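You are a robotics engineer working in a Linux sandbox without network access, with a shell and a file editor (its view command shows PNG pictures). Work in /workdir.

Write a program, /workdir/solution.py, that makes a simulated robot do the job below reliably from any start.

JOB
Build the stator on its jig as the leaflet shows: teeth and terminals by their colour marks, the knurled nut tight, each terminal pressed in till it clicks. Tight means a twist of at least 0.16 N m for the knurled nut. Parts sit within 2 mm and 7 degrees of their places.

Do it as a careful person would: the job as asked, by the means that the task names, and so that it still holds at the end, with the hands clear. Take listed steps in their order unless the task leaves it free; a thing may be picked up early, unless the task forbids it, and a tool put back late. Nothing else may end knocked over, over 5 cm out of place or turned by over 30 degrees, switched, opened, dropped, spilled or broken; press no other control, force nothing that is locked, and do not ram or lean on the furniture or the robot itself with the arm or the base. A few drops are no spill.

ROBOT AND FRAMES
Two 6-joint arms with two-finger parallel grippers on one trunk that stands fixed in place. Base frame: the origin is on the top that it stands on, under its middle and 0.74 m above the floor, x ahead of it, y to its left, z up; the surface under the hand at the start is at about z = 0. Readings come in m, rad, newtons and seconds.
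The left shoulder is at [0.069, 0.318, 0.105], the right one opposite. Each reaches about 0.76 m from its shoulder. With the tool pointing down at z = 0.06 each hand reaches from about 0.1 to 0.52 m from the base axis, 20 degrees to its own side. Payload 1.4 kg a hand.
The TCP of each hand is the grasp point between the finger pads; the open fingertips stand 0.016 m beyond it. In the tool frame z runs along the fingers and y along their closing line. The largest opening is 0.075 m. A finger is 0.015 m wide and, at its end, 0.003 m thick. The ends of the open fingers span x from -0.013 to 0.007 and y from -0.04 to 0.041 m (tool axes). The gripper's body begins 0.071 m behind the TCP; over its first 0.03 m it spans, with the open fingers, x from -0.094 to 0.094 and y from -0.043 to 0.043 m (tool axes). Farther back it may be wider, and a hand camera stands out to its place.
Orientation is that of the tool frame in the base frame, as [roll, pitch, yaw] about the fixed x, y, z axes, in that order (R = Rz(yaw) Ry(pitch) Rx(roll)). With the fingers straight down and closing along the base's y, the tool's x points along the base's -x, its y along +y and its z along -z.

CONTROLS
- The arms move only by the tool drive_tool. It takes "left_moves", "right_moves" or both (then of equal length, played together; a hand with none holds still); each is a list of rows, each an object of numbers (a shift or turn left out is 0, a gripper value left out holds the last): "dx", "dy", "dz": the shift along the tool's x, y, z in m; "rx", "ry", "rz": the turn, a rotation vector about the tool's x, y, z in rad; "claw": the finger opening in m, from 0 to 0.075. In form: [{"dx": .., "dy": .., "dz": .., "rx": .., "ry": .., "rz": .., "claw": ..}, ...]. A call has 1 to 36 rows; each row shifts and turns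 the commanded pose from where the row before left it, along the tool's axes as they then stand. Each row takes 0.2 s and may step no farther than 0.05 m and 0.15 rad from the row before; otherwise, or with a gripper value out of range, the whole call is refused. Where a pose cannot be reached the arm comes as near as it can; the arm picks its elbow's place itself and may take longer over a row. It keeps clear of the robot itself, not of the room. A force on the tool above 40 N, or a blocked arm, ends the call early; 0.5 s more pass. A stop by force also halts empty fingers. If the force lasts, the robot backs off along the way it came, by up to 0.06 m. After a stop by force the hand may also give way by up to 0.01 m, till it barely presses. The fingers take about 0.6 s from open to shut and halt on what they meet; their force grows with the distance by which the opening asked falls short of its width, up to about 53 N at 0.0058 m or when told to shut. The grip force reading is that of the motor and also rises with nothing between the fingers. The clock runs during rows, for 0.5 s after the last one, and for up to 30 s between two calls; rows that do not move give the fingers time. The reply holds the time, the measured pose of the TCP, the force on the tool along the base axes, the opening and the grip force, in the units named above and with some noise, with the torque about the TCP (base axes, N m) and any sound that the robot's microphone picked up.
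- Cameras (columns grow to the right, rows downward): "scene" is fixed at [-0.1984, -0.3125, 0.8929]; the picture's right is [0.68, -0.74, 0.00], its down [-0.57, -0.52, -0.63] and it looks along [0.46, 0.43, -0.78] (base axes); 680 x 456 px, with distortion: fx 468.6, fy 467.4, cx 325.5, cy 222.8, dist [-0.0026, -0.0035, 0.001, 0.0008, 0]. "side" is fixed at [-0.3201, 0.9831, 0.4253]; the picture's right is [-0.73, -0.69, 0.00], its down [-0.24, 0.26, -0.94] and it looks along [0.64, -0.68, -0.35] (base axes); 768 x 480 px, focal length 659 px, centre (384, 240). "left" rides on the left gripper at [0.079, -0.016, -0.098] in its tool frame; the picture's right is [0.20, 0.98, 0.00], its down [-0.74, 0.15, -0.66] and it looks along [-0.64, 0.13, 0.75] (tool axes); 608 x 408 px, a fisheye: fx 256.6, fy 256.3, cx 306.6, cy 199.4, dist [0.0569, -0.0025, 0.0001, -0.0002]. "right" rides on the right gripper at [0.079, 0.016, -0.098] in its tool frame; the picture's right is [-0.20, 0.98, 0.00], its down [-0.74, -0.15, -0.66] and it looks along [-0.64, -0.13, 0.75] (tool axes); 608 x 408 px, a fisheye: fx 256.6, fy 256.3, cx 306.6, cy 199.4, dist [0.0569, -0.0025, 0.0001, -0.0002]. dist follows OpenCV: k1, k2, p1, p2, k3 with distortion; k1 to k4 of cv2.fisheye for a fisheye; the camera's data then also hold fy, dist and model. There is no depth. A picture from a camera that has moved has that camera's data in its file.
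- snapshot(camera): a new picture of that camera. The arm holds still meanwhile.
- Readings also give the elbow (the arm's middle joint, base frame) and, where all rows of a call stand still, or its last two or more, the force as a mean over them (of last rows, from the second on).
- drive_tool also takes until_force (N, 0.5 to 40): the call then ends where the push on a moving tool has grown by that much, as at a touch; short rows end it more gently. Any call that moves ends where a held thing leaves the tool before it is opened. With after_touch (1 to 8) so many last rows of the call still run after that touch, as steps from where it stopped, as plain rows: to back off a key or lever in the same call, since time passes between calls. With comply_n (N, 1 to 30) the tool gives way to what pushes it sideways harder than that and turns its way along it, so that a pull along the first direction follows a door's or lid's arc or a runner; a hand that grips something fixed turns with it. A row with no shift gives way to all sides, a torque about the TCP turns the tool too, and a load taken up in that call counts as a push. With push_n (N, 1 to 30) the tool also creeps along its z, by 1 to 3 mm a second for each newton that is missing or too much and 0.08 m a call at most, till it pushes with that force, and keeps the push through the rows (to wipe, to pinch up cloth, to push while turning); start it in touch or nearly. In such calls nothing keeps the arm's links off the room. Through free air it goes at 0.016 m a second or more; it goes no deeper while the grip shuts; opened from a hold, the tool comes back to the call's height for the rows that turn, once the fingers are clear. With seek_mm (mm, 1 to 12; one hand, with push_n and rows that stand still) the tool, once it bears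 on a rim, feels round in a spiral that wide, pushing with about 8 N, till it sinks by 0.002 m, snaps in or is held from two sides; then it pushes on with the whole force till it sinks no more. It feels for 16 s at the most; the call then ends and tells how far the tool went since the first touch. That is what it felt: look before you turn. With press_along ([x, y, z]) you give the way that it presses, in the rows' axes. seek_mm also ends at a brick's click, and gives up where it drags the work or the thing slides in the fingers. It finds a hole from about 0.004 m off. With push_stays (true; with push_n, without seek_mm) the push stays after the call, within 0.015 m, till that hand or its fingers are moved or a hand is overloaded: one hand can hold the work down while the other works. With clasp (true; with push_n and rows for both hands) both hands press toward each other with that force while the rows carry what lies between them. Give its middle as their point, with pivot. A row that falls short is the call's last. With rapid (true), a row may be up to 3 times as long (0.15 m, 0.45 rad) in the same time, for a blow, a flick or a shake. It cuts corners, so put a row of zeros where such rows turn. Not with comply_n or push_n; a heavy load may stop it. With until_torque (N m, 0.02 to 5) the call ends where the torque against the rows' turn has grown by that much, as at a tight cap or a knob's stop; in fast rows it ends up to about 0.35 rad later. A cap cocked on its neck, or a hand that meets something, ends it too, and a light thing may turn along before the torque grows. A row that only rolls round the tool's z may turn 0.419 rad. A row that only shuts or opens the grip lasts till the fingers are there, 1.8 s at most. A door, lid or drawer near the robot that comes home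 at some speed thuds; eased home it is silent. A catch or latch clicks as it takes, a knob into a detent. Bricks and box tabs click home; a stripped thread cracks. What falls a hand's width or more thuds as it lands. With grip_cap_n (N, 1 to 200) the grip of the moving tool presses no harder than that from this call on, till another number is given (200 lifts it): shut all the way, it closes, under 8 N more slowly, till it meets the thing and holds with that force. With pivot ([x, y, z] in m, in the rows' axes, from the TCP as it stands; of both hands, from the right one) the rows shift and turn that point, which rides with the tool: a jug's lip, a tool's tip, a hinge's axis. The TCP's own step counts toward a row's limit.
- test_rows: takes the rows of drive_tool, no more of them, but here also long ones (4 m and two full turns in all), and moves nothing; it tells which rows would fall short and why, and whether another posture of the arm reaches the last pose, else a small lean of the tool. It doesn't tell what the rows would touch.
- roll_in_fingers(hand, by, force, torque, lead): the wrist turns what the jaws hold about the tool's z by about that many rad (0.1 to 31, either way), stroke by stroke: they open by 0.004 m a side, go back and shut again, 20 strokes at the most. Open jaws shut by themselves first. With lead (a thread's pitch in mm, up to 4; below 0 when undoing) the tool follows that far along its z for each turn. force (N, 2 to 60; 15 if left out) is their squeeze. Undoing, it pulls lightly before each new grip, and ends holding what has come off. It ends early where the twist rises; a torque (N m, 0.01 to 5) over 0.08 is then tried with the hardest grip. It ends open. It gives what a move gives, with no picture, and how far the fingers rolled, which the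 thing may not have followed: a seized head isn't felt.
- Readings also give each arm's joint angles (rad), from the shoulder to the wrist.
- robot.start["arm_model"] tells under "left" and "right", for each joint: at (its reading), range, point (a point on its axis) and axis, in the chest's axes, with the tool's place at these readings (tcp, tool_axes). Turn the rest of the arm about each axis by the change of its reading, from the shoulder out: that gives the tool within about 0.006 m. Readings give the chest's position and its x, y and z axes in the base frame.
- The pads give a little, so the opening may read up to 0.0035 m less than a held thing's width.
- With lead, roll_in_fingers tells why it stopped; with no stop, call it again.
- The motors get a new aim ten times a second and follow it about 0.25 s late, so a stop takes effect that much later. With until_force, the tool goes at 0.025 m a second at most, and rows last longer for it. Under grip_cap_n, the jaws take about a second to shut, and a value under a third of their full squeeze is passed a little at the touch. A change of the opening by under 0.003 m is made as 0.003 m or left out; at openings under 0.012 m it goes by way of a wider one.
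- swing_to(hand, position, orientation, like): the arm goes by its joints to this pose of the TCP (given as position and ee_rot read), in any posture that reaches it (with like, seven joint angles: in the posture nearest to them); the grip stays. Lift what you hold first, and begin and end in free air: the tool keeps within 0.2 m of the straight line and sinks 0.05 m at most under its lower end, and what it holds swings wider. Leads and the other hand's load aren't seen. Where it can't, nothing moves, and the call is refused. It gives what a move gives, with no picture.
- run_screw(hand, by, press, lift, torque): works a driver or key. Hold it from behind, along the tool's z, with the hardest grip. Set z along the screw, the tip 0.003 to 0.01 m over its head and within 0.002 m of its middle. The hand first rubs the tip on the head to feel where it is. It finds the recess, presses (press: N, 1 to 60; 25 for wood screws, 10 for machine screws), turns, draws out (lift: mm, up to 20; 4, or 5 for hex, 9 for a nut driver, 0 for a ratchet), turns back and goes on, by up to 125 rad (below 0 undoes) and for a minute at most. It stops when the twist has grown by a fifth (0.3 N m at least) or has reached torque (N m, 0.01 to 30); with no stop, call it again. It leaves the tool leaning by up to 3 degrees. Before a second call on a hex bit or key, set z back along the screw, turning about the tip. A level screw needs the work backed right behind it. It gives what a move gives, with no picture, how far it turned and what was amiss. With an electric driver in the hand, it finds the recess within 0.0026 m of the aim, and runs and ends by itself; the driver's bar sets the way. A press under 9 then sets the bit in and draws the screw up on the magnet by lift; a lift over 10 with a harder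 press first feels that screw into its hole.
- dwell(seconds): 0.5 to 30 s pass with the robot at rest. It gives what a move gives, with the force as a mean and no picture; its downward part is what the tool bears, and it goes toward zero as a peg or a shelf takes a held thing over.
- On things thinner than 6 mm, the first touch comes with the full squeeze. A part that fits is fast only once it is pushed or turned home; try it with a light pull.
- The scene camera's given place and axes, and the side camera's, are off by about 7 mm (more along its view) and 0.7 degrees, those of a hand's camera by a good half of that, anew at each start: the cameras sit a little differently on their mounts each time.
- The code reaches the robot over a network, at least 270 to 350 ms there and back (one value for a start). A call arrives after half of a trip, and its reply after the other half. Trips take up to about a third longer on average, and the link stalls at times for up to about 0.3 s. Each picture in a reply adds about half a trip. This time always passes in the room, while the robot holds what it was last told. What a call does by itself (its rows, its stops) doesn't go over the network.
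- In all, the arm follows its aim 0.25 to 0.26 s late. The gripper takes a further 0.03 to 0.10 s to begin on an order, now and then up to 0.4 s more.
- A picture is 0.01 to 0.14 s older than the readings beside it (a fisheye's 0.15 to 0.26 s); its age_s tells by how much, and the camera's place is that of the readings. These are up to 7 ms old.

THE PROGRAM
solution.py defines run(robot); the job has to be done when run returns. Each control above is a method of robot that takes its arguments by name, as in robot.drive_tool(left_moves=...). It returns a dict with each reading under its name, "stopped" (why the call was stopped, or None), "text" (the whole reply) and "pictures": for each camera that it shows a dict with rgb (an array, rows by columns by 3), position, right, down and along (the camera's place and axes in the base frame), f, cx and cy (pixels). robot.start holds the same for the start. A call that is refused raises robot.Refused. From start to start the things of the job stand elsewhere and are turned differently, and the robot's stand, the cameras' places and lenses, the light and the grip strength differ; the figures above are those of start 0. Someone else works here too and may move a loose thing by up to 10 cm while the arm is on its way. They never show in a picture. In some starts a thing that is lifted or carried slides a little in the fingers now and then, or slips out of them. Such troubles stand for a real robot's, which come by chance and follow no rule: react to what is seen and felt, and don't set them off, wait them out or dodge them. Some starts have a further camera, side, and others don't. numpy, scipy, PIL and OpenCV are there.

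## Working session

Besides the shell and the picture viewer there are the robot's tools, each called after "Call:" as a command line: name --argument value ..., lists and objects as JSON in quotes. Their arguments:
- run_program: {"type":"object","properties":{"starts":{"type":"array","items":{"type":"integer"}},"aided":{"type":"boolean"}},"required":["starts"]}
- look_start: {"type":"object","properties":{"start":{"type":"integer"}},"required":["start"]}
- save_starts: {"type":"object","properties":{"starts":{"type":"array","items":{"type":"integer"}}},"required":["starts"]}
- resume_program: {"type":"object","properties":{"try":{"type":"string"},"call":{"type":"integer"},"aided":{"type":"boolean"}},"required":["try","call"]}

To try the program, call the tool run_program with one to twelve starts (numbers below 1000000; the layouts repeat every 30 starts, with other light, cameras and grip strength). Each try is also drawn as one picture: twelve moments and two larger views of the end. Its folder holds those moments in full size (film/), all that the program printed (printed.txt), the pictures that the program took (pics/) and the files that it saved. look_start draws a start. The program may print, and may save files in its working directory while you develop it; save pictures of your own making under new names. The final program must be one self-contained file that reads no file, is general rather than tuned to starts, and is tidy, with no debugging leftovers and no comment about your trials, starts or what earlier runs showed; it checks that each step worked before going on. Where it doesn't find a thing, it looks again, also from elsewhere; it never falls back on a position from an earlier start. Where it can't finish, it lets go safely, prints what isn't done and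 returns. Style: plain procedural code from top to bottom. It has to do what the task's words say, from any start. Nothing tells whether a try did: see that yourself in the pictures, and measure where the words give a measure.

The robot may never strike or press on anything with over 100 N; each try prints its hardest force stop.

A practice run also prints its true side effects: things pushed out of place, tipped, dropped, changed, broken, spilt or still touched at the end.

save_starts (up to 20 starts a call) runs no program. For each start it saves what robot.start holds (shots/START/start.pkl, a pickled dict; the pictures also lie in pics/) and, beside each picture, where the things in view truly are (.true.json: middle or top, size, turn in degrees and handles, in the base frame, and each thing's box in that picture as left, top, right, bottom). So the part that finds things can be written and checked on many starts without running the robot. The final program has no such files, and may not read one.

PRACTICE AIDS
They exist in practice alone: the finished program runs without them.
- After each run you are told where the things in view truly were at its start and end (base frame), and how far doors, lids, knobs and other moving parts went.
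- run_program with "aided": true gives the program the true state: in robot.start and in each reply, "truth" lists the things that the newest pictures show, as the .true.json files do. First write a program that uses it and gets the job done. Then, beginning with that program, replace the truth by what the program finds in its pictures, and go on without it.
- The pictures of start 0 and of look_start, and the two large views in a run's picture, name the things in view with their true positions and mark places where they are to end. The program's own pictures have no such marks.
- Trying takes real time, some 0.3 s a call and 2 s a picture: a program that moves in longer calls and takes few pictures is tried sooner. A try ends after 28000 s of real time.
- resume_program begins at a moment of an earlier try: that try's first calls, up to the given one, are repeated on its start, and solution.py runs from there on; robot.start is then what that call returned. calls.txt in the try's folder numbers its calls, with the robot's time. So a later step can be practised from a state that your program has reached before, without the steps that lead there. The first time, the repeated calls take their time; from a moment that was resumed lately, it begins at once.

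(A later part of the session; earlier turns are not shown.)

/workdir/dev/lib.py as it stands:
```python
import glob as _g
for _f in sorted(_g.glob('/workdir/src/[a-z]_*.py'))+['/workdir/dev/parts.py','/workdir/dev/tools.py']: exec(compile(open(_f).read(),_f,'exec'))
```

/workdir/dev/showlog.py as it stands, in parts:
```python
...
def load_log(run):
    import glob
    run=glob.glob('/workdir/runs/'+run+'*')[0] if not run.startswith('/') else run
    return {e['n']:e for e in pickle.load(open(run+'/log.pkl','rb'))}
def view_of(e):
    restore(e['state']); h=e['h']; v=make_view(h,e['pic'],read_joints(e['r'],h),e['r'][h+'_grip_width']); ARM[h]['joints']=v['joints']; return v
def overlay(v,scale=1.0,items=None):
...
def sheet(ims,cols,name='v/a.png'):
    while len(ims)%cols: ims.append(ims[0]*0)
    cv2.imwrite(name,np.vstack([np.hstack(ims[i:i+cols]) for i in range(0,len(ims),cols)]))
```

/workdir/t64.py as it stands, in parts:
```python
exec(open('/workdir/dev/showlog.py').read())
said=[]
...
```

View /workdir/runs/050_start237/film.png

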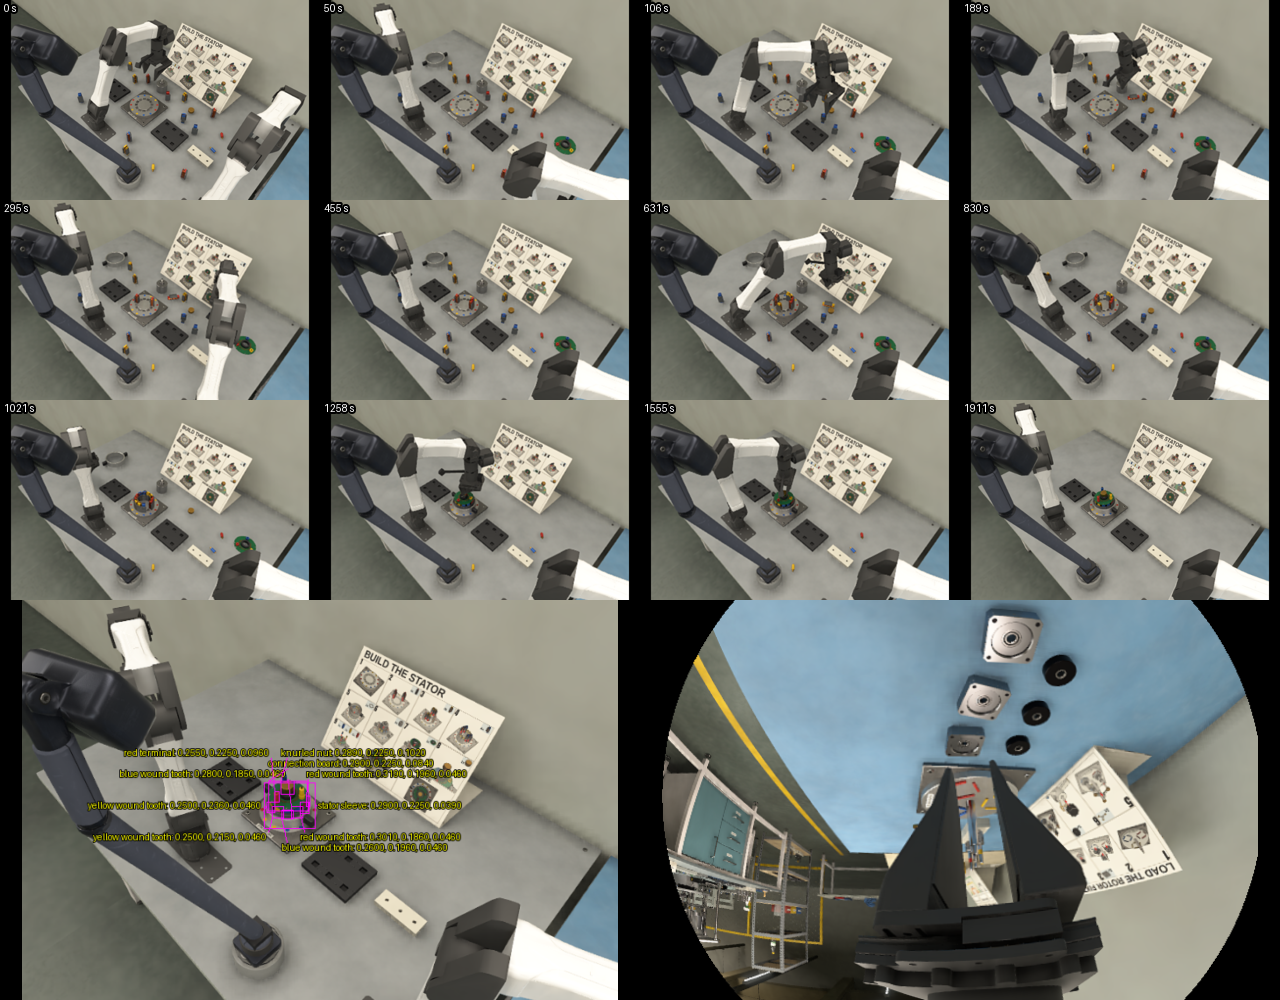

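```bash
cd /workdir && export OMP_NUM_THREADS=1 OPENBLAS_NUM_THREADS=1 && grep -E "^\[(12[4-9]|13[0-9]|14[0-9]|15[0-4])\]" runs/050_start210/debug.txt | cut -c1-170; echo; grep -E "^\[(6[7-9][0-9]|7[0-5][0-9])\]" runs/050_start210/debug.txt | grep -v travel | cut -c1-170; echo; grep -E "^\[(7[89][0-9]|8[0-4][0-9])\]" runs/050_start228/debug.txt | grep -v travel | cut -c1-170
```

```text
[127] locate 0.747 (0.3 -0.1 0.5 | 0.2 0.1 -0.2)
[127] SITS red tooth 0.533 0.961 1478.302 (0.1 -0.3 -0.3 | 0.0 -0.3 -0.3) 
[127] == checkpoint fitted red tooth t 251.5
[127] PLAN left red tooth [0.458 0.39  0.029] up 7 1.4 FINAL
[128]   call test_rows left {} t None F None w None {'every row is in reach': ''}
[129]   call test_rows left {} t None F None w None {'every row is in reach': ''}
[130]    travel left (0.5 -0.9 -1.7 | 0.3 -0.1 0.0) [ 2. -3.  6. -3. -1. -1.]
[131] inspect red tooth 0.5 0.971 (2.0 -0.5 -0.4 | 0.0 -0.1 0.2) 
[132]    home [ 0.   0.4 -0.2]
[133]    home [1.2 0.5 0.7]
[134]    home [1.1 0.3 0.6]
[135]    home [-1.8 -0.2 -3.1]
[136] inspect red tooth 0.415 0.95 (-0.0 0.4 0.6 | -0.0 -0.1 -0.1) 
[136] grip off (-1.9 -1.1 -3.3 | 0.1 -0.3 0.3)
[137] shut 0.021 0.013 53.4
[138] MISHAP the fingers missed the red tooth
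[139] PLAN left red tooth [0.457 0.391 0.029] up 9 1.8 FINAL
[140]   call test_rows left {} t None F None w None {'every row is in reach': ''}
[141]   call test_rows left {} t None F None w None {'every row is in reach': ''}
[142]    travel left (-0.1 0.1 -0.5 | 0.1 0.1 0.2) [ 0.  3. -1.  0. -4.  0.]
[143] inspect red tooth 0.516 0.956 (-1.4 -0.0 0.2 | 0.0 -0.1 0.3) 
[144]    home [0.1 0.6 1.1]
[145]    home [-0.1  0.1  0.5]
[146] inspect red tooth 0.447 0.953 (0.3 -0.1 -0.1 | 0.0 -0.0 -0.1) 
[146] grip off (0.3 0.1 0.6 | 0.2 -0.1 0.3)
[147] shut 0.011 0.013 53.0
[149] load 0 [0.47 0.47] [0.96 0.96] (0.3 -0.1 0.8 | -0.2 0.2 0.1)
[150]    anchored left (2.5 0.9 0.3 | -0.3 0.5 0.2)
[151]    travel left (3.4 0.6 0.2 | -0.2 1.0 0.4) [ -0.   5.   1.   5. -15.  -1.]
[152] load 0 [0.47 0.5 ] [0.96 0.96] (-0.2 0.8 0.3 | 0.4 0.0 -0.5)
[152] locate 0.774 (0.8 -0.0 0.8 | -0.1 -0.2 -0.1)
[154]    home [ 0.7 -0.2  0.7]

[670]    anchored left (0.0 0.4 -0.0 | -0.1 -0.0 -0.1)
[673] rivals [0.69 0.63] [0.97 0.94]
[673] inspect blue terminal 0.693 0.971 (0.8 -0.5 -0.0 | 0.5 0.1 -0.0) 
[675] rivals [0.7  0.63] [0.96 0.95]
[675] inspect blue terminal 0.703 0.963 (0.1 -0.1 -0.2 | 0.2 0.0 -0.0) 
[675] votes [[0.69, 0.75], [0.63, 0.65]]
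[675] PLAN left blue terminal [ 0.074 -0.162  0.006] lying 10 2.4 [0.236 0.531 0.006]
[677]   call test_rows left {} t None F None w None {'left hand would fall short': "row 11, 12, 13, 14 (row 11: the arm would meet the robot's body; short by 0.004 m and 
[677] MISHAP the left arm would meet the robot, carrying the blue terminal that way
[677] PLAN left blue terminal [ 0.074 -0.162  0.006] lying 37 2.9 [0.236 0.55  0.006]
[678]   call test_rows left {} t None F None w None {'every row is in reach': ''}
[679]   call test_rows left {} t None F None w None {'every row is in reach': ''}
[681] inspect blue terminal 0.597 0.977 (-0.7 -1.7 0.2 | 0.1 0.1 0.0) 
[682]    home [-0.2  1.3 -1.6]
[683]    home [ 0.   0.7 -0.8]
[684] down 0.0 [-0.0019 -0.0007  0.0005] [0.2, 3.2, 1.9]
[685] down 0.003 [ 0.0006 -0.0005 -0.0007] [0.6, -0.5, 2.7]
[686] down 0.006 [-0.0007 -0.0003 -0.0008] [0.0, 0.2, 3.1]
[688] inspect blue terminal 0.526 0.966 (-0.8 0.3 -0.6 | 1.1 0.1 0.0) 
[688] grip off (-0.2 0.1 -1.4 | 0.8 0.8 0.8)
[689] shut 0.029 0.035 52.6
[690] MISHAP the fingers missed the blue terminal
[693]    anchored right (-0.3 0.7 0.0 | 0.1 -0.1 -0.1)
[695] rivals [0.66 0.59] [0.97 0.95]
[695] inspect blue terminal 0.661 0.967 (1.3 -1.0 2.8 | -0.6 0.0 -0.0) 
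[697] rivals [0.71 0.63] [0.97 0.94]
[697] inspect blue terminal 0.714 0.965 (-0.0 -0.2 -0.4 | 0.2 0.0 -0.0) 
[697] votes [[0.68, 0.75], [0.59, 0.65]]
[697] PLAN left blue terminal [ 0.075 -0.165  0.007] lying 8 3.7 [0.129 0.55  0.006]
[699]   call test_rows left {} t None F None w None {'left hand would fall short': "row 11, 12, 13, 14 (row 11: the arm would meet the robot's body; short by 0.018 m and 
[699] MISHAP the left arm would meet the robot, carrying the blue terminal that way
[699] PLAN right blue terminal [ 0.075 -0.165  0.007] lying 22 3.8 [0.175 0.056 0.006]
[700]   call test_rows right {} t None F None w None {'every row is in reach': ''}
[701]   call test_rows right {} t None F None w None {'every row is in reach': ''}
[702]    anchored right (-0.1 0.3 -0.2 | 0.0 -0.0 -0.0)
[703]   call drive_tool right {} t 1327.1 F [-0.1, 0.3, 0.9] w 0.048 {'right hand out of reach, approached as far as the arm can': "row 21 (row 21: the arm would meet the
[704] inspect blue terminal 0.67 0.968 (-0.1 0.6 0.4 | -0.2 0.0 -0.0) 
[705]    anchored right (-0.0 -0.7 0.5 | -0.1 -0.0 0.1)
[706]    home [-0.5 -0.8  0.2]
[707]    home [ 0.1 -0.5  0.2]
[708] down 0.0 [-0.0001  0.0007  0.0023] [1.0, 2.4, 5.3]
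[709] down 0.003 [0.0002 0.0007 0.0023] [0.8, 1.9, 6.1]
[711] inspect blue terminal 0.659 0.975 (0.4 0.1 0.0 | -0.6 0.0 0.0) 
[711] grip off (-0.6 -0.0 3.1 | 0.5 0.0 -0.6)
[712] shut 0.03 0.035 52.9
[713] MISHAP the fingers missed the blue terminal
[716] rivals [0.66 0.6 ] [0.96 0.95]
[716] inspect blue terminal 0.657 0.964 (0.5 -6.2 2.2 | 1.7 -0.0 0.0) 
[717]   call drive_tool right {} t 1350.8 F [2.9, -0.5, 4.5] w 0.047 {'the right forearm leant on something, up to 13 N': ''}
[718] rivals [0.67 0.6 ] [0.96 0.93]
[718] inspect blue terminal 0.667 0.955 (-0.0 0.5 0.6 | -0.1 -0.1 -0.0) 
[718] votes [[0.67, 0.68], [0.59, 0.6]]
[718] PLAN left blue terminal [ 0.076 -0.171  0.006] lying 38 4.0 [0.164 0.54  0.006]
[719]   call swing_to right {'hand': 'right', 'position': [0.07260000000000001, -0.16210000000000002, 0.08729999999999988], 'orientation': [3.1309999999999993, -0.2319999
[719]    anchored right (-0.3 0.0 -0.2 | -0.2 -0.2 0.2)
[721]   call test_rows left {} t None F None w None {'every row is in reach': ''}
[722]   call test_rows left {} t None F None w None {'every row is in reach': ''}
[724] inspect blue terminal 0.0 0.0 (0.0 0.0 0.0 | 0.0 0.0 0.0) 
[724] MISHAP the blue terminal isn't where it was seen
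[734]    anchored right (0.2 -0.0 0.0 | -0.0 -0.0 0.0)
[736] search [('blue terminal', array([ 0.144, -0.16 ,  0.008]), np.float64(1.01))]
[738] rivals [0.81 0.7 ] [0.97 0.95]
[738] inspect blue terminal 0.809 0.966 (1.3 -0.4 -1.9 | 0.4 0.0 -0.0) 
[740] rivals [0.77 0.64] [0.95 0.92]
[740] inspect blue terminal 0.766 0.953 (-1.3 0.5 0.7 | -0.5 -0.1 -0.0) 
[740] votes [[0.8, 0.81], [0.7, 0.68]]
[740] PLAN left blue terminal [ 0.143 -0.16   0.008] lying 0 1.3 FINAL
[742]   call test_rows left {} t None F None w None {'every row is in reach': ''}
[743]   call test_rows left {} t None F None w None {'every row is in reach': ''}
[745] inspect blue terminal 0.446 0.921 (-0.3 1.3 0.4 | -0.0 0.1 -0.0) 
[746]    home [0.9 1.6 0.1]
[747]    home [-0.3  0.8 -1.7]
[748] down 0.0 [0.0003 0.0002 0.001 ] [-0.8, 1.8, -1.1]
[749] down 0.003 [ 0.0001 -0.0004 -0.0015] [0.7, -2.1, 1.6]
[750] down 0.006 [ 0.     -0.0005 -0.0016] [2.0, -4.8, 3.4]
[752] inspect blue terminal 0.212 0.57 (-0.7 0.2 0.2 | 0.6 0.3 0.0) 
[752] grip off (-1.1 -0.0 -1.2 | 0.6 -0.1 0.6)
[753] shut 0.011 0.012 53.1
[755] load 0 [0.34 0.37] [0.62 0.61] (-0.4 -0.1 -0.0 | -0.0 0.0 -0.0)
[756]    anchored left (-0.2 0.5 -0.1 | -0.1 0.1 0.0)
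[759] load 0 [0.52 0.51] [0.78 0.78] (0.0 -0.0 0.0 | -0.0 0.0 0.0)
[759] locate 0.708 (-1.6 0.1 2.6 | -0.0 0.1 0.5)
[759] board 0.431 (0.3 0.3 0.9 | 0.0 0.0 0.0) 

[780] rivals [0.75 0.64] [0.98 0.97]
[780] inspect yellow terminal 0.745 0.981 (0.5 0.4 -3.6 | -0.1 0.0 -0.0) 
[782] rivals [0.6  0.51] [0.93 0.95]
[782] inspect yellow terminal 0.6 0.932 (-2.5 0.1 0.7 | -0.2 0.0 -0.0) 
[782] votes [[0.77, 0.66], [0.59, 0.56]]
[782] PLAN left yellow terminal [ 0.206 -0.185  0.009] lying 0 1.3 FINAL
[783]    anchored right (-0.1 0.1 -0.0 | -0.0 -0.0 0.0)
[785]   call test_rows left {} t None F None w None {'every row is in reach': ''}
[786]   call test_rows left {} t None F None w None {'every row is in reach': ''}
[788] inspect yellow terminal 0.65 0.979 (0.1 -3.9 2.5 | 0.2 -0.0 0.0) 
[789]    home [ 0.6 -0.3  0.5]
[790]    home [-0.8 -0.3  1. ]
[791] down 0.0 [0.0004 0.0004 0.0001] [-0.6, -0.2, 0.4]
[792] down 0.003 [-0.0008 -0.0001 -0.0029] [0.2, -0.4, 1.2]
[793] down 0.006 [ 0.0006 -0.     -0.0035] [-0.5, 0.8, 2.5]
[795] inspect yellow terminal 0.376 0.163 (-0.3 -1.2 -0.2 | -0.3 0.0 0.0) 
[795] MISHAP the yellow terminal isn't where it was seen
[805] search [('yellow terminal', array([ 0.207, -0.182,  0.007]), np.float64(1.06))]
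[807] rivals [0.77 0.62] [0.98 0.97]
[807] inspect yellow terminal 0.768 0.982 (-0.1 -1.0 -4.3 | 0.0 -0.0 -0.0) 
[809] rivals [0.59 0.55] [0.92 0.94]
[809] inspect yellow terminal 0.592 0.915 (-1.9 0.1 0.5 | -0.0 0.0 -0.0) 
[809] votes [[0.77, 0.71], [0.63, 0.57]]
[809] PLAN left yellow terminal [ 0.207 -0.186  0.009] lying 0 2.6 FINAL
[811]   call test_rows left {} t None F None w None {'every row is in reach': ''}
[812]   call test_rows left {} t None F None w None {'every row is in reach': ''}
[814] inspect yellow terminal 0.606 0.979 (0.5 -2.7 0.7 | 0.2 -0.1 -0.0) 
[815]    home [ 0.2  0.8 -0.6]
[816]    home [ 0.5  2.  -1.8]
[817]    home [-1.  -0.3 -2. ]
[818] down 0.0 [0.0003 0.0002 0.0016] [0.7, -0.2, -0.1]
[819] down 0.003 [ 0.0003 -0.0004 -0.0013] [0.4, -0.7, 1.9]
[820] down 0.006 [ 0.     -0.0005 -0.0026] [0.6, 0.2, 1.7]
[822] inspect yellow terminal 0.391 0.157 (-0.7 -0.7 -0.1 | -0.0 0.0 0.0) 
[822] MISHAP the yellow terminal isn't where it was seen
[832] search [('yellow terminal', array([ 0.207, -0.182,  0.006]), np.float64(1.04))]
[834] rivals [0.78 0.67] [0.98 0.97]
[834] inspect yellow terminal 0.776 0.981 (-0.2 -1.3 -4.2 | -0.1 0.0 -0.0) 
[836] rivals [0.62 0.57] [0.92 0.94]
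[836] inspect yellow terminal 0.622 0.917 (-1.9 0.2 0.5 | 0.1 -0.1 -0.1) 
[836] votes [[0.77, 0.69], [0.66, 0.57]]
[836] PLAN right yellow terminal [ 0.207 -0.186  0.009] lying 7 2.3 [0.206 0.006 0.006]
[837]   call test_rows right {} t None F None w None {'every row is in reach': ''}
[838]   call test_rows right {} t None F None w None {'every row is in reach': ''}
[840] inspect yellow terminal 0.722 0.984 (1.0 0.2 3.2 | 0.2 0.0 0.0) 
[841]    home [ 0.1  1.  -0.1]
[842]    home [-0.2  0.6 -0.2]
[843] down 0.0 [ 0.0002 -0.0003  0.0002] [0.0, 0.6, 0.3]
[844] down 0.003 [ 0.0002  0.0001 -0.0002] [0.5, 0.4, 8.3]
[846] inspect yellow terminal 0.63 0.986 (-0.2 0.4 -0.2 | 0.5 0.0 0.0) 
[846] grip off (0.8 1.3 0.5 | -0.4 -0.2 0.7)
[847] shut 0.011 0.012 51.3
[849] load 0 [0.48 0.5 ] [0.98 0.98] (-0.2 0.1 -1.2 | 0.0 -0.0 0.0)
```

```bash
cd /workdir && export OMP_NUM_THREADS=1 OPENBLAS_NUM_THREADS=1 && grep -H "leant" runs/0[3-5]*/debug.txt | cut -c1-220 | tail -20; grep -h "shut .* 0.035 " runs/0[3-5]*/debug.txt; grep -E "^\[(703|717|719)\]" runs/050_start210/debug.txt | cut -c1-700; python3 - <<'E'
exec(open('/workdir/dev/showlog.py').read())
ims=[]
for run,ns in (('050_start210',(688,711,716,718)),('050_start228',(795,822))):
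    L=load_log(run)
    for n in ns:
        v=view_of(L[n]); im=np.ascontiguousarray(overlay(v,1.0)[:330]); cv2.putText(im,str(n),(5,15),0,0.5,(255,255,255)); ims.append(im)
sheet(ims,2)
E
```

```text
runs/042_start61/debug.txt:[411]   call drive_tool left {} t 720.1 F [-0.5, 1.0, 3.5] w 0.005 {'the left forearm leant on something, up to 12 N': ''}
runs/042_start61/debug.txt:[412]   call drive_tool left {} t 725.1 F [0.2, 0.8, -0.3] w 0.005 {'the left forearm leant on something, up to 11 N': ''}
runs/050_start210/debug.txt:[717]   call drive_tool right {} t 1350.8 F [2.9, -0.5, 4.5] w 0.047 {'the right forearm leant on something, up to 13 N': ''}
runs/050_start210/debug.txt:[719]   call swing_to right {'hand': 'right', 'position': [0.07260000000000001, -0.16210000000000002, 0.08729999999999988], 'orientation': [3.1309999999999993, -0.23199999999999998, -1.0559999
[883] shut 0.029 0.035 59.4
[899] shut 0.029 0.035 58.3
[689] shut 0.029 0.035 52.6
[712] shut 0.03 0.035 52.9
[703]   call drive_tool right {} t 1327.1 F [-0.1, 0.3, 0.9] w 0.048 {'right hand out of reach, approached as far as the arm can': "row 21 (row 21: the arm would meet the robot's body; short by 0.007 m and 0.0 rad)"}
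[703]    travel right (0.9 0.8 -7.0 | 0.2 0.1 -0.1) [0. 0. 0. 0. 0. 0.]
[717]   call drive_tool right {} t 1350.8 F [2.9, -0.5, 4.5] w 0.047 {'the right forearm leant on something, up to 13 N': ''}
[717]    travel right (-4.1 -3.6 -6.8 | 0.7 -2.6 1.0) [-12. -23. -22.  -1.  -0.   5.]
[719]   call swing_to right {'hand': 'right', 'position': [0.07260000000000001, -0.16210000000000002, 0.08729999999999988], 'orientation': [3.1309999999999993, -0.23199999999999998, -1.0559999999999998], 'like': [1.693, -0.148, 0.0, 2.178, 1.332, 1.649, -0.382]} t 1354.4 F [0.3, 0.2, -0.8] w 0.047 {'the right forearm leant on something, up to 10 N': ''}
[719]    anchored right (-0.3 0.0 -0.2 | -0.2 -0.2 0.2)
```

View /workdir/v/a.png

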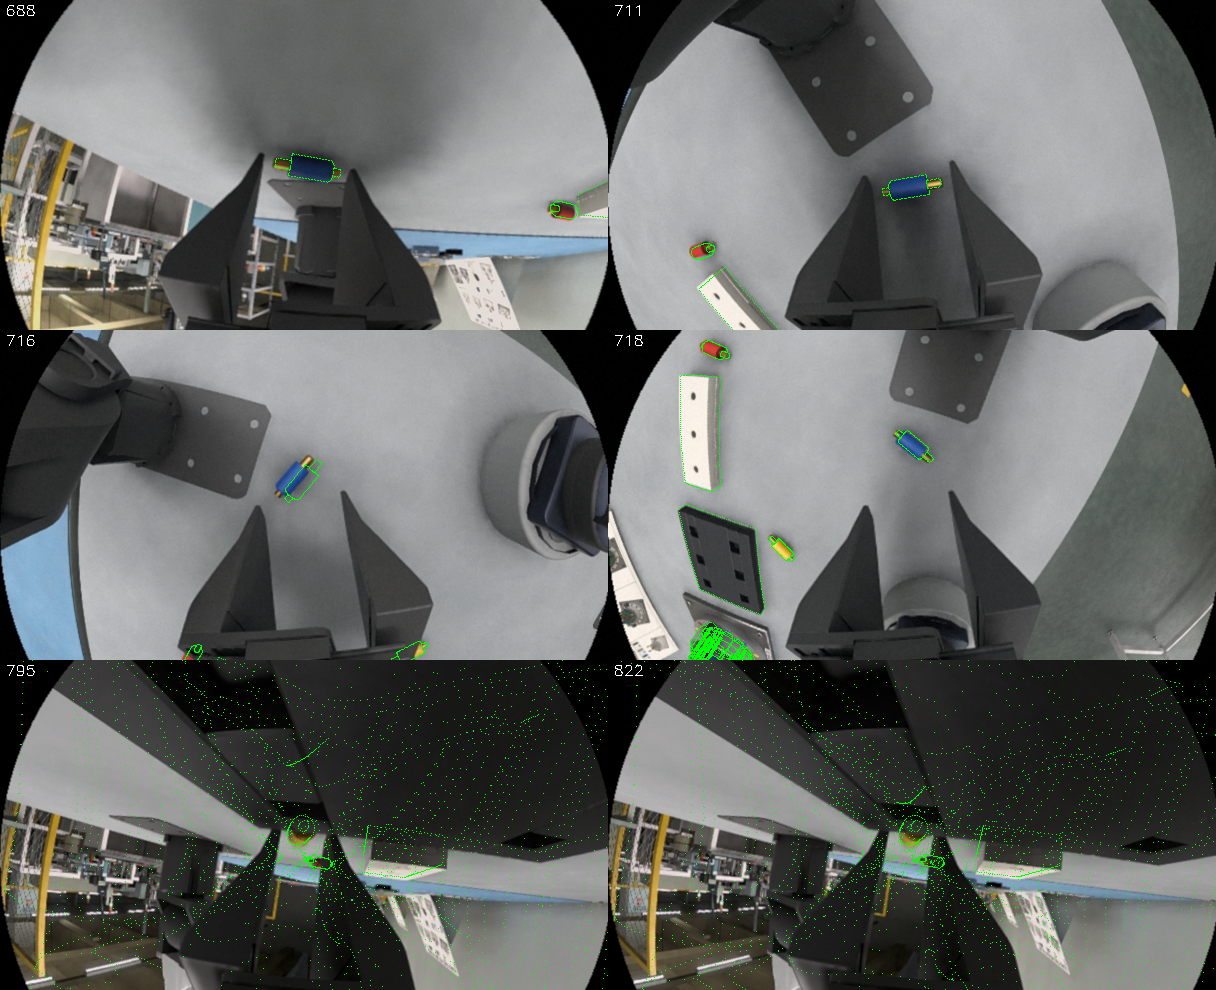

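```bash
cd /workdir && export OMP_NUM_THREADS=1 OPENBLAS_NUM_THREADS=1 && sed -n 1,245p src/f_motion.py; grep -n "terminal" src/h_planning.py; grep -n "def pinch" -A22 src/h_planning.py
```

```text
# ---------------------------------------------------------------- keeping clear

THINGS = []       # the parts of the job
FIXTURES = []     # what else stands on the table
ARM = {hand: dict(opening=0.075, holds=None, grip=None, sag=np.zeros(6), way=np.zeros(6), push=0.0) for hand in SIDE}
FINGER = shape(fingers(0.0, [TIP])[:1], 4 * MM), shape(fingers(0.0, [ROOT])[:1], 9 * MM)
FINGER_BALLS = np.concatenate([np.c_[points, np.full(len(points), radius)] for part, radius in zip(FINGER, (0, 2 * MM))
                               for points in (part['edges'][:, 0], part['skin'], part['corners'][0])])
PALM_BALLS = np.r_[grid([-0.08, -0.046, -0.012], [-0.028, 0, 0.028], [-0.075], [0.023]),
                   [[-0.044, 0, -0.12, 0.036], [0.035, 0, -0.125, 0.02], [0.082, 0.016, -0.112, 0.02], [0.082, -0.016, -0.112, 0.02]]]


def body(solids, pose):
    return dict(model=shape(solids, 10 * MM), pose=pose)


STAND_GUARDS = [body([(lathe([(20, -108), (40, -92), (50, -65), (50, 65), (40, 92), (20, 108)], sides=12), DARK)],
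                     foot(hand) @ shift(z=0.047) @ rx(np.pi / 2)) for hand in SIDE]


def hand_balls(opening, rough=False):
    finger = FINGER_BALLS[::6] + [0, 0, 0, 3 * MM] if rough else FINGER_BALLS
    finger = finger + [0, opening / 2, 0, 0]
    return np.r_[finger, finger * [1, -1, 1, 1], PALM_BALLS]


def true_links(hand, q):
    return [foot_error(hand, ERROR[hand]) @ frame for frame in links(hand, q + ERROR[hand][:6])]


def link_balls(frames):
    """Balls along the upper arm (the first five), the forearm and the wrist."""
    shoulder, elbow, pitch, wrist, _ = frames
    points = [apply(shoulder, grid([0], [0], np.linspace(0, 0.264, 5))), apply(elbow, grid(np.linspace(0.06, 0.2, 3), [0], [0.05])),
              apply(pitch, grid([0], [0], [0, -0.04])), apply(wrist, np.zeros((1, 3)))]
    return np.concatenate(points, -2), np.r_[[0.04] * 8, 0.048, 0.048, 0.045]


def gap_to(bodies, points, radii=0.0, enough=0.03):
    """For each set of balls (sets x balls x 3), its least distance from the bodies."""
    radii = np.broadcast_to(radii, points.shape[:2])
    gap = np.full(points.shape[:2], enough)
    low, high = (points - radii[..., None]).min((0, 1)) - enough, (points + radii[..., None]).max((0, 1)) + enough
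    for other in bodies:
        corners = apply(other['pose'], np.concatenate(other['model']['corners']))
        if (corners.min(0) > high).any() or (corners.max(0) < low).any():
            continue
        near = np.maximum(corners.min(0) - points, points - corners.max(0)).max(-1) < np.minimum(gap + radii, radii + enough)
        planes = other['model']['planes']
        depth = apply(inv(other['pose']), points[near]) @ planes[..., :3].reshape(-1, 3).T + planes[..., 3].ravel()
        gap[near] = np.minimum(gap[near], depth.reshape(-1, *planes.shape[:2]).max(2).min(1) - radii[near])
    return gap.min(1)


def surroundings(*without):
    held = [arm['holds'] for arm in ARM.values()]
    return FIXTURES + [t for t in THINGS if t['pose'] is not None and not any(t is other for other in (*held, *without))]


def clearance(hand, q, opening, bodies, load=None, rough=False, floor=0.0):
    """For each posture, how near the arm, the hand and its load come to the bodies, the table and the arm itself."""
    frames, balls = true_links(hand, q), hand_balls(opening, rough)
    arm, arm_radii = link_balls(frames)
    if load is not None:
        balls = np.r_[np.c_[load, np.zeros(len(load))], balls]
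    points, radii = np.concatenate([apply(frames[-1], balls[:, :3]), arm[:, 5:]], 1), np.r_[balls[:, 3], arm_radii[5:]]
    palm = slice(-len(PALM_BALLS) - 6, -6)
    own = norm(points[:, palm, None] - arm[:, None, :5], axis=-1) - radii[palm, None] - arm_radii[:5]
    return np.min([gap_to(bodies, points, radii), (points[..., 2] - radii).min(1) - floor, own.min((1, 2))], axis=0)


def other_hand(hand):
    return 'left' if hand == 'right' else 'right'


def gap_between_arms(hand, q, other_q):
    sets = []
    for name, joints in ((hand, q), (other_hand(hand), other_q[None])):
        frames = true_links(name, joints)
        arm, radii = link_balls(frames)
        tool = apply(frames[-1], np.array([[-0.044, 0, -0.07], [-0.044, 0, -0.15], [0.08, 0, -0.1], [0, 0, 0.0]]))
        sets.append((np.concatenate([arm, tool], 1), np.r_[radii, 0.085, 0.08, 0.035, 0.05]))
    (mine, my_radii), (theirs, their_radii) = sets
    return (norm(mine[:, :, None] - theirs[0], axis=-1) - my_radii[:, None] - their_radii).min((1, 2))


def gap_to_guard(hand, q):
    """How far the hand is from where the robot, going by its readings, won't let it go: close to an arm's stand or to its own upper arm."""
    frames, balls = links(hand, q), hand_balls(0.03, rough=True)
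    points = apply(frames[-1], balls[:, :3])
    x, y, z = np.moveaxis(apply(inv(frames[0]), points), -1, 0)
    along = np.clip(z, 0, 0.264)
    from_arm = norm([x, y, z - along], axis=0) - (0.044 - 0.1 * along) - balls[:, 3]
    return np.minimum(gap_to(STAND_GUARDS, points, balls[:, 3]) + 0.005, from_arm.min(1))


def load_points(hand):
    thing = ARM[hand]['holds']
    return None if thing is None else apply(ARM[hand]['grip'], thing['model']['outer'])


# ---------------------------------------------------------------- moving

ROW_KEYS = ('dx', 'dy', 'dz', 'rx', 'ry', 'rz')
OVER_TEETH, OVER_ALL = 0.072, 0.13
CRUISE = dict(height=OVER_ALL)    # the hands travel above things that may have been moved or not seen yet
FRICTION = np.array([2.4, 4.8, 3.4, 2.5, 2.3, 2.2]) / 1000    # the angle by which each moving joint trails its aim
STIFFNESS = np.array([80, 80, 80, 10, 10, 10])    # of the joints, in N m per rad
SOUNDS = []
REFUSED = {hand: [] for hand in SIDE}    # postures that the robot, keeping clear of itself, has not allowed


class Mishap(Exception):
    """A step went otherwise than planned and has to be planned anew."""


def read_joints(reply, hand):
    T = shift(*reply[hand + '_position'])
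    T[:3, :3] = Rotation.from_euler('xyz', reply[hand + '_ee_rot']).as_matrix()
    return inverse(hand, T)


def note(reply, hand, guided=False):
    """Take in a reply. After a stop, or a move that the robot guided itself, its command is only roughly known."""
    arm = ARM[hand]
    arm.update(joints=read_joints(reply, hand), width=reply[hand + '_grip_width'], reply=reply)
    SOUNDS.append(reply.get('heard') or '')
    if guided or reply.get('stopped') or 'out of reach' in reply.get('text', ''):
        arm.update(aim=arm['joints'], sent=arm['joints'], push=0.0, adrift=True)
    arm['barred'] = 'would meet' in reply.get('text', '')
    if arm['barred']:
        REFUSED[hand].append(arm['joints'])
    if arm['holds'] and arm['opening'] == 0 and arm['width'] < 3 * MM:
        thing, arm['holds'] = arm['holds'], None
        thing.update(pose=None, near=here(hand)[:3, 3], sure=False)
        raise Mishap(f"the {thing['name']} has slipped out of the fingers")
    return reply


def here(hand):
    return tool_pose(hand, ARM[hand]['joints'])


def rows_between(poses):
    return [dict(zip(ROW_KEYS, map(float, step))) for step in untwist(inv(poses[:-1]) @ poses[1:])]


def send(robot, hand, rows, **options):
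    for first in range(0, len(rows), 36):
        try:
            reply = note(robot.drive_tool(**{hand + '_moves': rows[first:first + 36]}, **options), hand)
        except robot.Refused as refusal:
            note(ARM[hand]['reply'], hand, guided=True)
            raise Mishap(f'a move was refused: {refusal}')
        if reply['stopped']:
            break
    return reply


def drive(robot, hand, postures, opening=None, touching=False, push=0.0, **options):
    """Drive through these postures, one a row, making up for the joints' sag and friction. In free air the sag is measured anew.
    opening: taken up half way. push: how hard the held thing is pressed down; it is built up or let off before the move."""
    arm = ARM[hand]
    far = not touching and np.abs(postures[-1] - arm['aim']).sum() > 1.2
    if arm['adrift'] or far and np.abs(arm['sag']).max() > 0.01:
        anchor(robot, hand)
    aims = [arm['sent']]
    ramp = np.linspace(arm['push'], push, 1 + int(np.ceil(abs(push - arm['push']) / 4)))[1:]
    postures = np.clip(np.r_[np.tile(arm['aim'], (len(ramp), 1)), postures], LOW + 0.01, HIGH - 0.01)
    steps = np.diff(np.r_[[arm['joints']], postures], axis=0)
    steps[0] *= np.abs(steps[0]) > 0.0012
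    for posture, step, force in zip(postures, steps, np.r_[ramp, np.full(len(postures), push)]):
        arm['way'] = np.clip(arm['way'] + step / 0.0008, -1, 1)
        lead = FRICTION * arm['way'] - arm['sag'] + (force * pressing(hand, posture, arm['grip']) if force else 0)
        aims.append(np.clip(posture + lead, LOW + 0.002, HIGH - 0.002))
    poses = forward(hand, np.array(aims))
    steps_of_tool = untwist(inv(poses[:-1]) @ poses[1:])
    pieces = np.ceil(np.maximum(norm(steps_of_tool[:, :3], axis=1) / 0.049, norm(steps_of_tool[:, 3:], axis=1) / 0.149) + 1e-9).astype(int)
    poses = forward(hand, np.concatenate([aims[:1]] + [np.linspace(a, b, n + (n > 1) + 1)[1:] for a, b, n in zip(aims, aims[1:], pieces)]))
    rows = rows_between(poses) + [dict(dx=0.0)]
    if opening is not None:
        rows[len(rows) // 2]['claw'] = arm['opening'] = float(opening)
    arm.update(aim=postures[-1], sent=aims[-1], push=push)
    reply = send(robot, hand, rows, **options)
    SPY.servo.append((hand, touching, arm['holds'] and arm['holds']['kind'], arm['aim'], arm['sent'], arm['joints'], arm['way'], arm['sag'], steps[-3:], np.abs(steps).sum(0)))
    if not touching and not len(ramp):
        arm['sag'] = np.clip(arm['sag'] + (arm['joints'] - arm['aim']) * (1.0 if np.abs(steps).sum() > 0.3 else 0.6), -0.035, 0.035)
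    return reply


def pressing(hand, q, grip):
    """How far each joint's command has to lead to press a thing in this grip straight down with one newton."""
    heights = (tool_pose(hand, q[..., None, :] + 1e-5 * np.eye(7, 6)) @ grip[..., None, :, :])[..., 2, 3]
    return (heights[..., 6:] - heights[..., :6]) / 1e-5 / STIFFNESS


def anchor(robot, hand):
    """Give the robot's command a known pose again. Over many rows it creeps away from their sum, which shows as a growing sag."""
    arm = ARM[hand]
    aim = np.clip(arm['joints'], LOW + 0.01, HIGH - 0.01)
    T = forward(hand, aim)
    try:
        reply = robot.swing_to(hand=hand, position=T[:3, 3].tolist(), orientation=Rotation.from_matrix(T[:3, :3]).as_euler('xyz').tolist(),
                               like=[float(q) for q in arm['reply'][hand + '_joint angles']])
    except robot.Refused:
        dbg('ANCHOR REFUSED', hand)
        return
    arm.update(aim=aim, sent=aim, sag=np.zeros(6), push=0.0, adrift=False)
    note(reply, hand)
    dbg('   anchored', hand, mm(inv(T) @ forward(hand, arm['joints'])))


def timed(hand, path, speed):
    """Postures along a fine path, a row's time apart, setting off and arriving gently."""
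    poses = forward(hand, path)
    steps = untwist(inv(poses[:-1]) @ poses[1:])
    rows = np.maximum(norm(steps[:, :3], axis=1) / (0.2 * speed), norm(steps[:, 3:], axis=1) / min(0.14, 1.2 * speed))
    rows = np.r_[0, np.cumsum(rows + 1e-9)]
    count = int(np.ceil(rows[-1] + 1.2))
    pace = np.minimum(np.minimum(np.arange(count) + 1, count - np.arange(count) - 0.3) / 2, 1)
    while pace.sum() < rows[-1]:
        pace = np.insert(pace, len(pace) // 2, 1)
    return np.stack([np.interp(np.cumsum(pace) / pace.sum() * rows[-1], rows, q) for q in path.T], 1)


def through(corners, step=0.05):
    """A fine path through these postures, straight in the joints."""
    legs = [np.linspace(a, b, 2 + int(np.abs((b - a) * [1, 1, 1, 0.7, 0.7, 0.4]).max() / step))[1:] for a, b in zip(corners, corners[1:])]
    return np.concatenate([corners[:1]] + legs)


def perches(hand, q):
    """A posture and ever higher ones above it, drawn in and leaning out as far as need be."""
    T, found = forward(hand, q), [q]
    outward = rz(-SIDE[hand] * q[0])
    radius = (inv(foot(hand) @ outward) @ T)[0, 3]
    for rise, pull in ((0.025, 0.0), (0.05, 0.1), (0.08, 0.3), (0.11, 0.6), (0.15, 1.0)):
        place = shift(*T[:3, 3]) @ outward @ shift((0.27 - radius) * pull, 0, rise)
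        options = inverse(hand, place @ ry(-np.arange(0, 1.2, 0.06)) @ inv(shift(*T[:3, 3]) @ outward) @ T)
        found += list(options[slack(options) > 0.03][:1])
    return found


def gap_to_robot(hand, q):
    return np.minimum(gap_to_guard(hand, q), gap_between_arms(hand, q, ARM[other_hand(hand)]['aim']))
38:    if kind == 'terminal':
85:    rests = [FALLEN_TERMINAL if thing['kind'] == 'terminal' else np.eye(4)]
137:    turns = rz(around(24 if thing['kind'] == 'terminal' and is_upright(thing['pose']) else 1))
164:    least_ease = np.where(ends & building & (things[0]['kind'] == 'terminal'), -0.02, 0.03)[:, None]
188:            pressed = q[-1] + (18.0 if final and thing['kind'] == 'terminal' else 0.0) * pressing(hand, q[-1], inv(grips['tool'][usable]))
13:def pinch(places, degrees, depth, width, cost=0.0, best=15, final=True):
14-    """Grips that reach depth down from the top of each place and close along its y, tilted about that line."""
15-    tilts = np.radians(degrees)
16-    turned = DOWN @ ry(-tilts)
17-    pads = apply(turned, PAD)
18-    lowest = pads[..., 2].min(1)
19-    aside = np.average(pads[..., 0], 1, pads[..., 2] < lowest[:, None] + depth)
20-    tools = compose(places, shift(-aside, 0, -depth - lowest) @ turned)
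21-    costs = np.resize(cost + 0.4 * (tilts - np.radians(best)) ** 2, len(tools))
22-    return [dict(tool=tool, width=width, cost=c, final=final) for tool, c in zip(tools, costs)]
23-
24-
25-def list_grips(kind):
26-    """The ways to hold a kind of thing; only the final ones will do to build it in."""
27-    tilts, both, crosswise = np.arange(-20, 55, 10), rz(around(2)), rz(around(2) + np.pi / 2)
28-    if kind == 'tooth':
29-        head = shift(z=0.0605)
30-        grips = (pinch(head @ crosswise, np.arange(-5, 40, 10), 0.0095, 0.0129)
31-                 + pinch(head @ crosswise, [-50, -40, -30, -20, 45, 55, 65], 0.0095, 0.0129, final=False)
32-                 + pinch(head @ both, np.arange(-55, 70, 10), 0.009, 0.0143, 0.1, final=False))
33-        for up, x, top, depth, width in TOOTH_FACES:
34-            face = shift(x) @ rz(up) @ ry(np.pi / 2) @ shift(z=top)
35-            grips += pinch(shift(z=0.036) @ face @ both, np.arange(-50, 55, 10), depth, width, 0.15, final=False)
```

```bash
cd /workdir && grep -E "^\[(40[5-9]|41[0-6])\]" runs/042_start61/debug.txt | cut -c1-250; grep -n -i "leant" runs/*/calls.txt | cut -c1-200 | head; sed -n 715,720p runs/050_start210/calls.txt | cut -c1-300; cat src/a_geometry.py | sed -n 60,124p
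```

```text
[405] locate 0.613 (0.6 -0.2 0.8 | 0.0 -0.0 -0.1)
[405] SITS blue tooth 0.579 0.699 1435.35 (0.2 0.3 -0.1 | -0.2 -0.5 -0.5) T[0.3,0.264,0.046]75/0
[405] == checkpoint fitted blue tooth t 707.4
[405] CORNERED blue tooth None
[405] nudges [(np.float64(2.2), 'l'), (np.float64(3.5), 'l'), (np.float64(5.2), 'l'), (np.float64(5.3), 'l'), (np.float64(5.4), 'l'), (np.float64(5.5), 'l'), (np.float64(5.5), 'l'), (np.float64(5.6), 'l')] 23
[406]   call test_rows left {} t None F None w None {'every row is in reach': ''}
[406] NUDGE left blue tooth [0.112 0.357 0.031] [0.    0.085 0.   ] [-0.64  0.   -0.77]
[407]    travel left 0.9 (0.6 1.1 -1.1 | -0.1 -0.4 -0.3) [-8.  4. -2. -0.  1. -3.]
[408] inspect blue tooth 0.368 0.895 (-0.8 0.9 1.7 | -0.2 0.1 1.0) T[0.127,0.352,0.031]-85/0
[409]    home [-1.5 -1.3  0.3]
[410]    home [0.9 0.  0.1]
[411]   call drive_tool left {} t 720.1 F [-0.5, 1.0, 3.5] w 0.005 {'the left forearm leant on something, up to 12 N': ''}
[411] down 0.0 [ 0.0002 -0.0004  0.0056] [-0.5, 1.0, 3.5]
[412]   call drive_tool left {} t 725.1 F [0.2, 0.8, -0.3] w 0.005 {'the left forearm leant on something, up to 11 N': ''}
[412] pushed (-0.6 -0.5 0.3 | -0.1 0.2 0.2) [0.2, 0.8, -0.3]
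[414]    travel left 1.0 (0.3 1.5 0.1 | -0.3 0.2 -0.1) [-3.  1.  4. -3.  2. -0.]
[416]    travel left 1.4 (1.9 2.5 -1.3 | -0.0 0.2 0.1) [ 4. -7.  7.  2. -1.  5.]
715 1346.2 s drive_tool
716 1346.6 s snapshot
717 1350.8 s drive_tool
718 1351.2 s snapshot
719 1354.4 s swing_to
720 1360.8 s drive_tool
def grid(*axes):
    return np.stack(np.meshgrid(*axes, indexing='ij'), -1).reshape(-1, len(axes))


def compose(A, B):
    """Every pose of A times every pose of B."""
    return (A.reshape(-1, 1, 4, 4) @ B.reshape(1, -1, 4, 4)).reshape(-1, 4, 4)


def around(count):
    return np.arange(count) * 2 * np.pi / count


DOWN = ry(np.pi)


# ---------------------------------------------------------------- the arms

SIDE = {'left': 1.0, 'right': -1.0}
LOW = np.array([-2.583, -1.536, 0.035, -1.536, 0.035, -2.059])
HIGH = np.array([3.019, 2.059, 3.054, 1.536, 3.107, 2.059])
WRIST_TO_TCP = shift(0.044, 0, 0.1662)


def foot(hand):
    return shift(0.06, 0.3 * SIDE[hand])


def links(hand, q):
    """The frames of shoulder, elbow, wrist pitch, wrist centre and tool."""
    s, q = SIDE[hand], np.moveaxis(q, -1, 0)
    shoulder = foot(hand) @ rz(-s * q[0]) @ shift(0.02, 0, 0.105) @ ry(q[1])
    elbow = shoulder @ shift(z=0.264) @ ry(q[2] - np.pi / 2)
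    pitch = elbow @ shift(0.245, 0, 0.06) @ ry(q[3] - np.pi / 2)
    wrist = pitch @ shift(z=-0.074) @ rx(s * (q[4] - np.pi / 2))
    return shoulder, elbow, pitch, wrist, wrist @ rz(s * q[5]) @ DOWN @ WRIST_TO_TCP


def forward(hand, q):
    return links(hand, q)[-1]


def inverse(hand, T):
    """The joint angles for a tool pose; NaN where it is too far."""
    s = SIDE[hand]
    wrist = inv(foot(hand) @ shift(z=0.105)) @ T @ inv(WRIST_TO_TCP)
    x, y, z = np.moveaxis(wrist[..., :3, 3], -1, 0)
    heading = np.arctan2(y, x)
    M = rz(-heading) @ wrist @ DOWN
    pitch = np.arctan2(M[..., 0, 2], M[..., 2, 2])
    r, z = np.hypot(x, y) - 0.02 + 0.074 * np.sin(pitch), z + 0.074 * np.cos(pitch)
    a, b, d = 0.264, np.hypot(0.245, 0.06), np.hypot(r, z)
    with np.errstate(invalid='ignore'):
        q2 = np.arctan2(r, z) - np.arccos((a * a + d * d - b * b) / (2 * a * d))
        q3 = np.arccos((d * d - a * a - b * b) / (2 * a * b)) + np.arctan2(0.06, 0.245)
    q5 = np.pi / 2 - s * np.arcsin(np.clip(M[..., 1, 2], -1, 1))
    q6 = s * np.arctan2(M[..., 1, 0], M[..., 1, 1])
    return np.stack([-s * heading, q2, q3, pitch + np.pi - q2 - q3, q5, q6], -1)


def slack(q):
    """How far the nearest joint is from its limit; below 0 out of reach."""
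    return np.nan_to_num(np.minimum(q - LOW, HIGH - q).min(-1), nan=-1.0)
```

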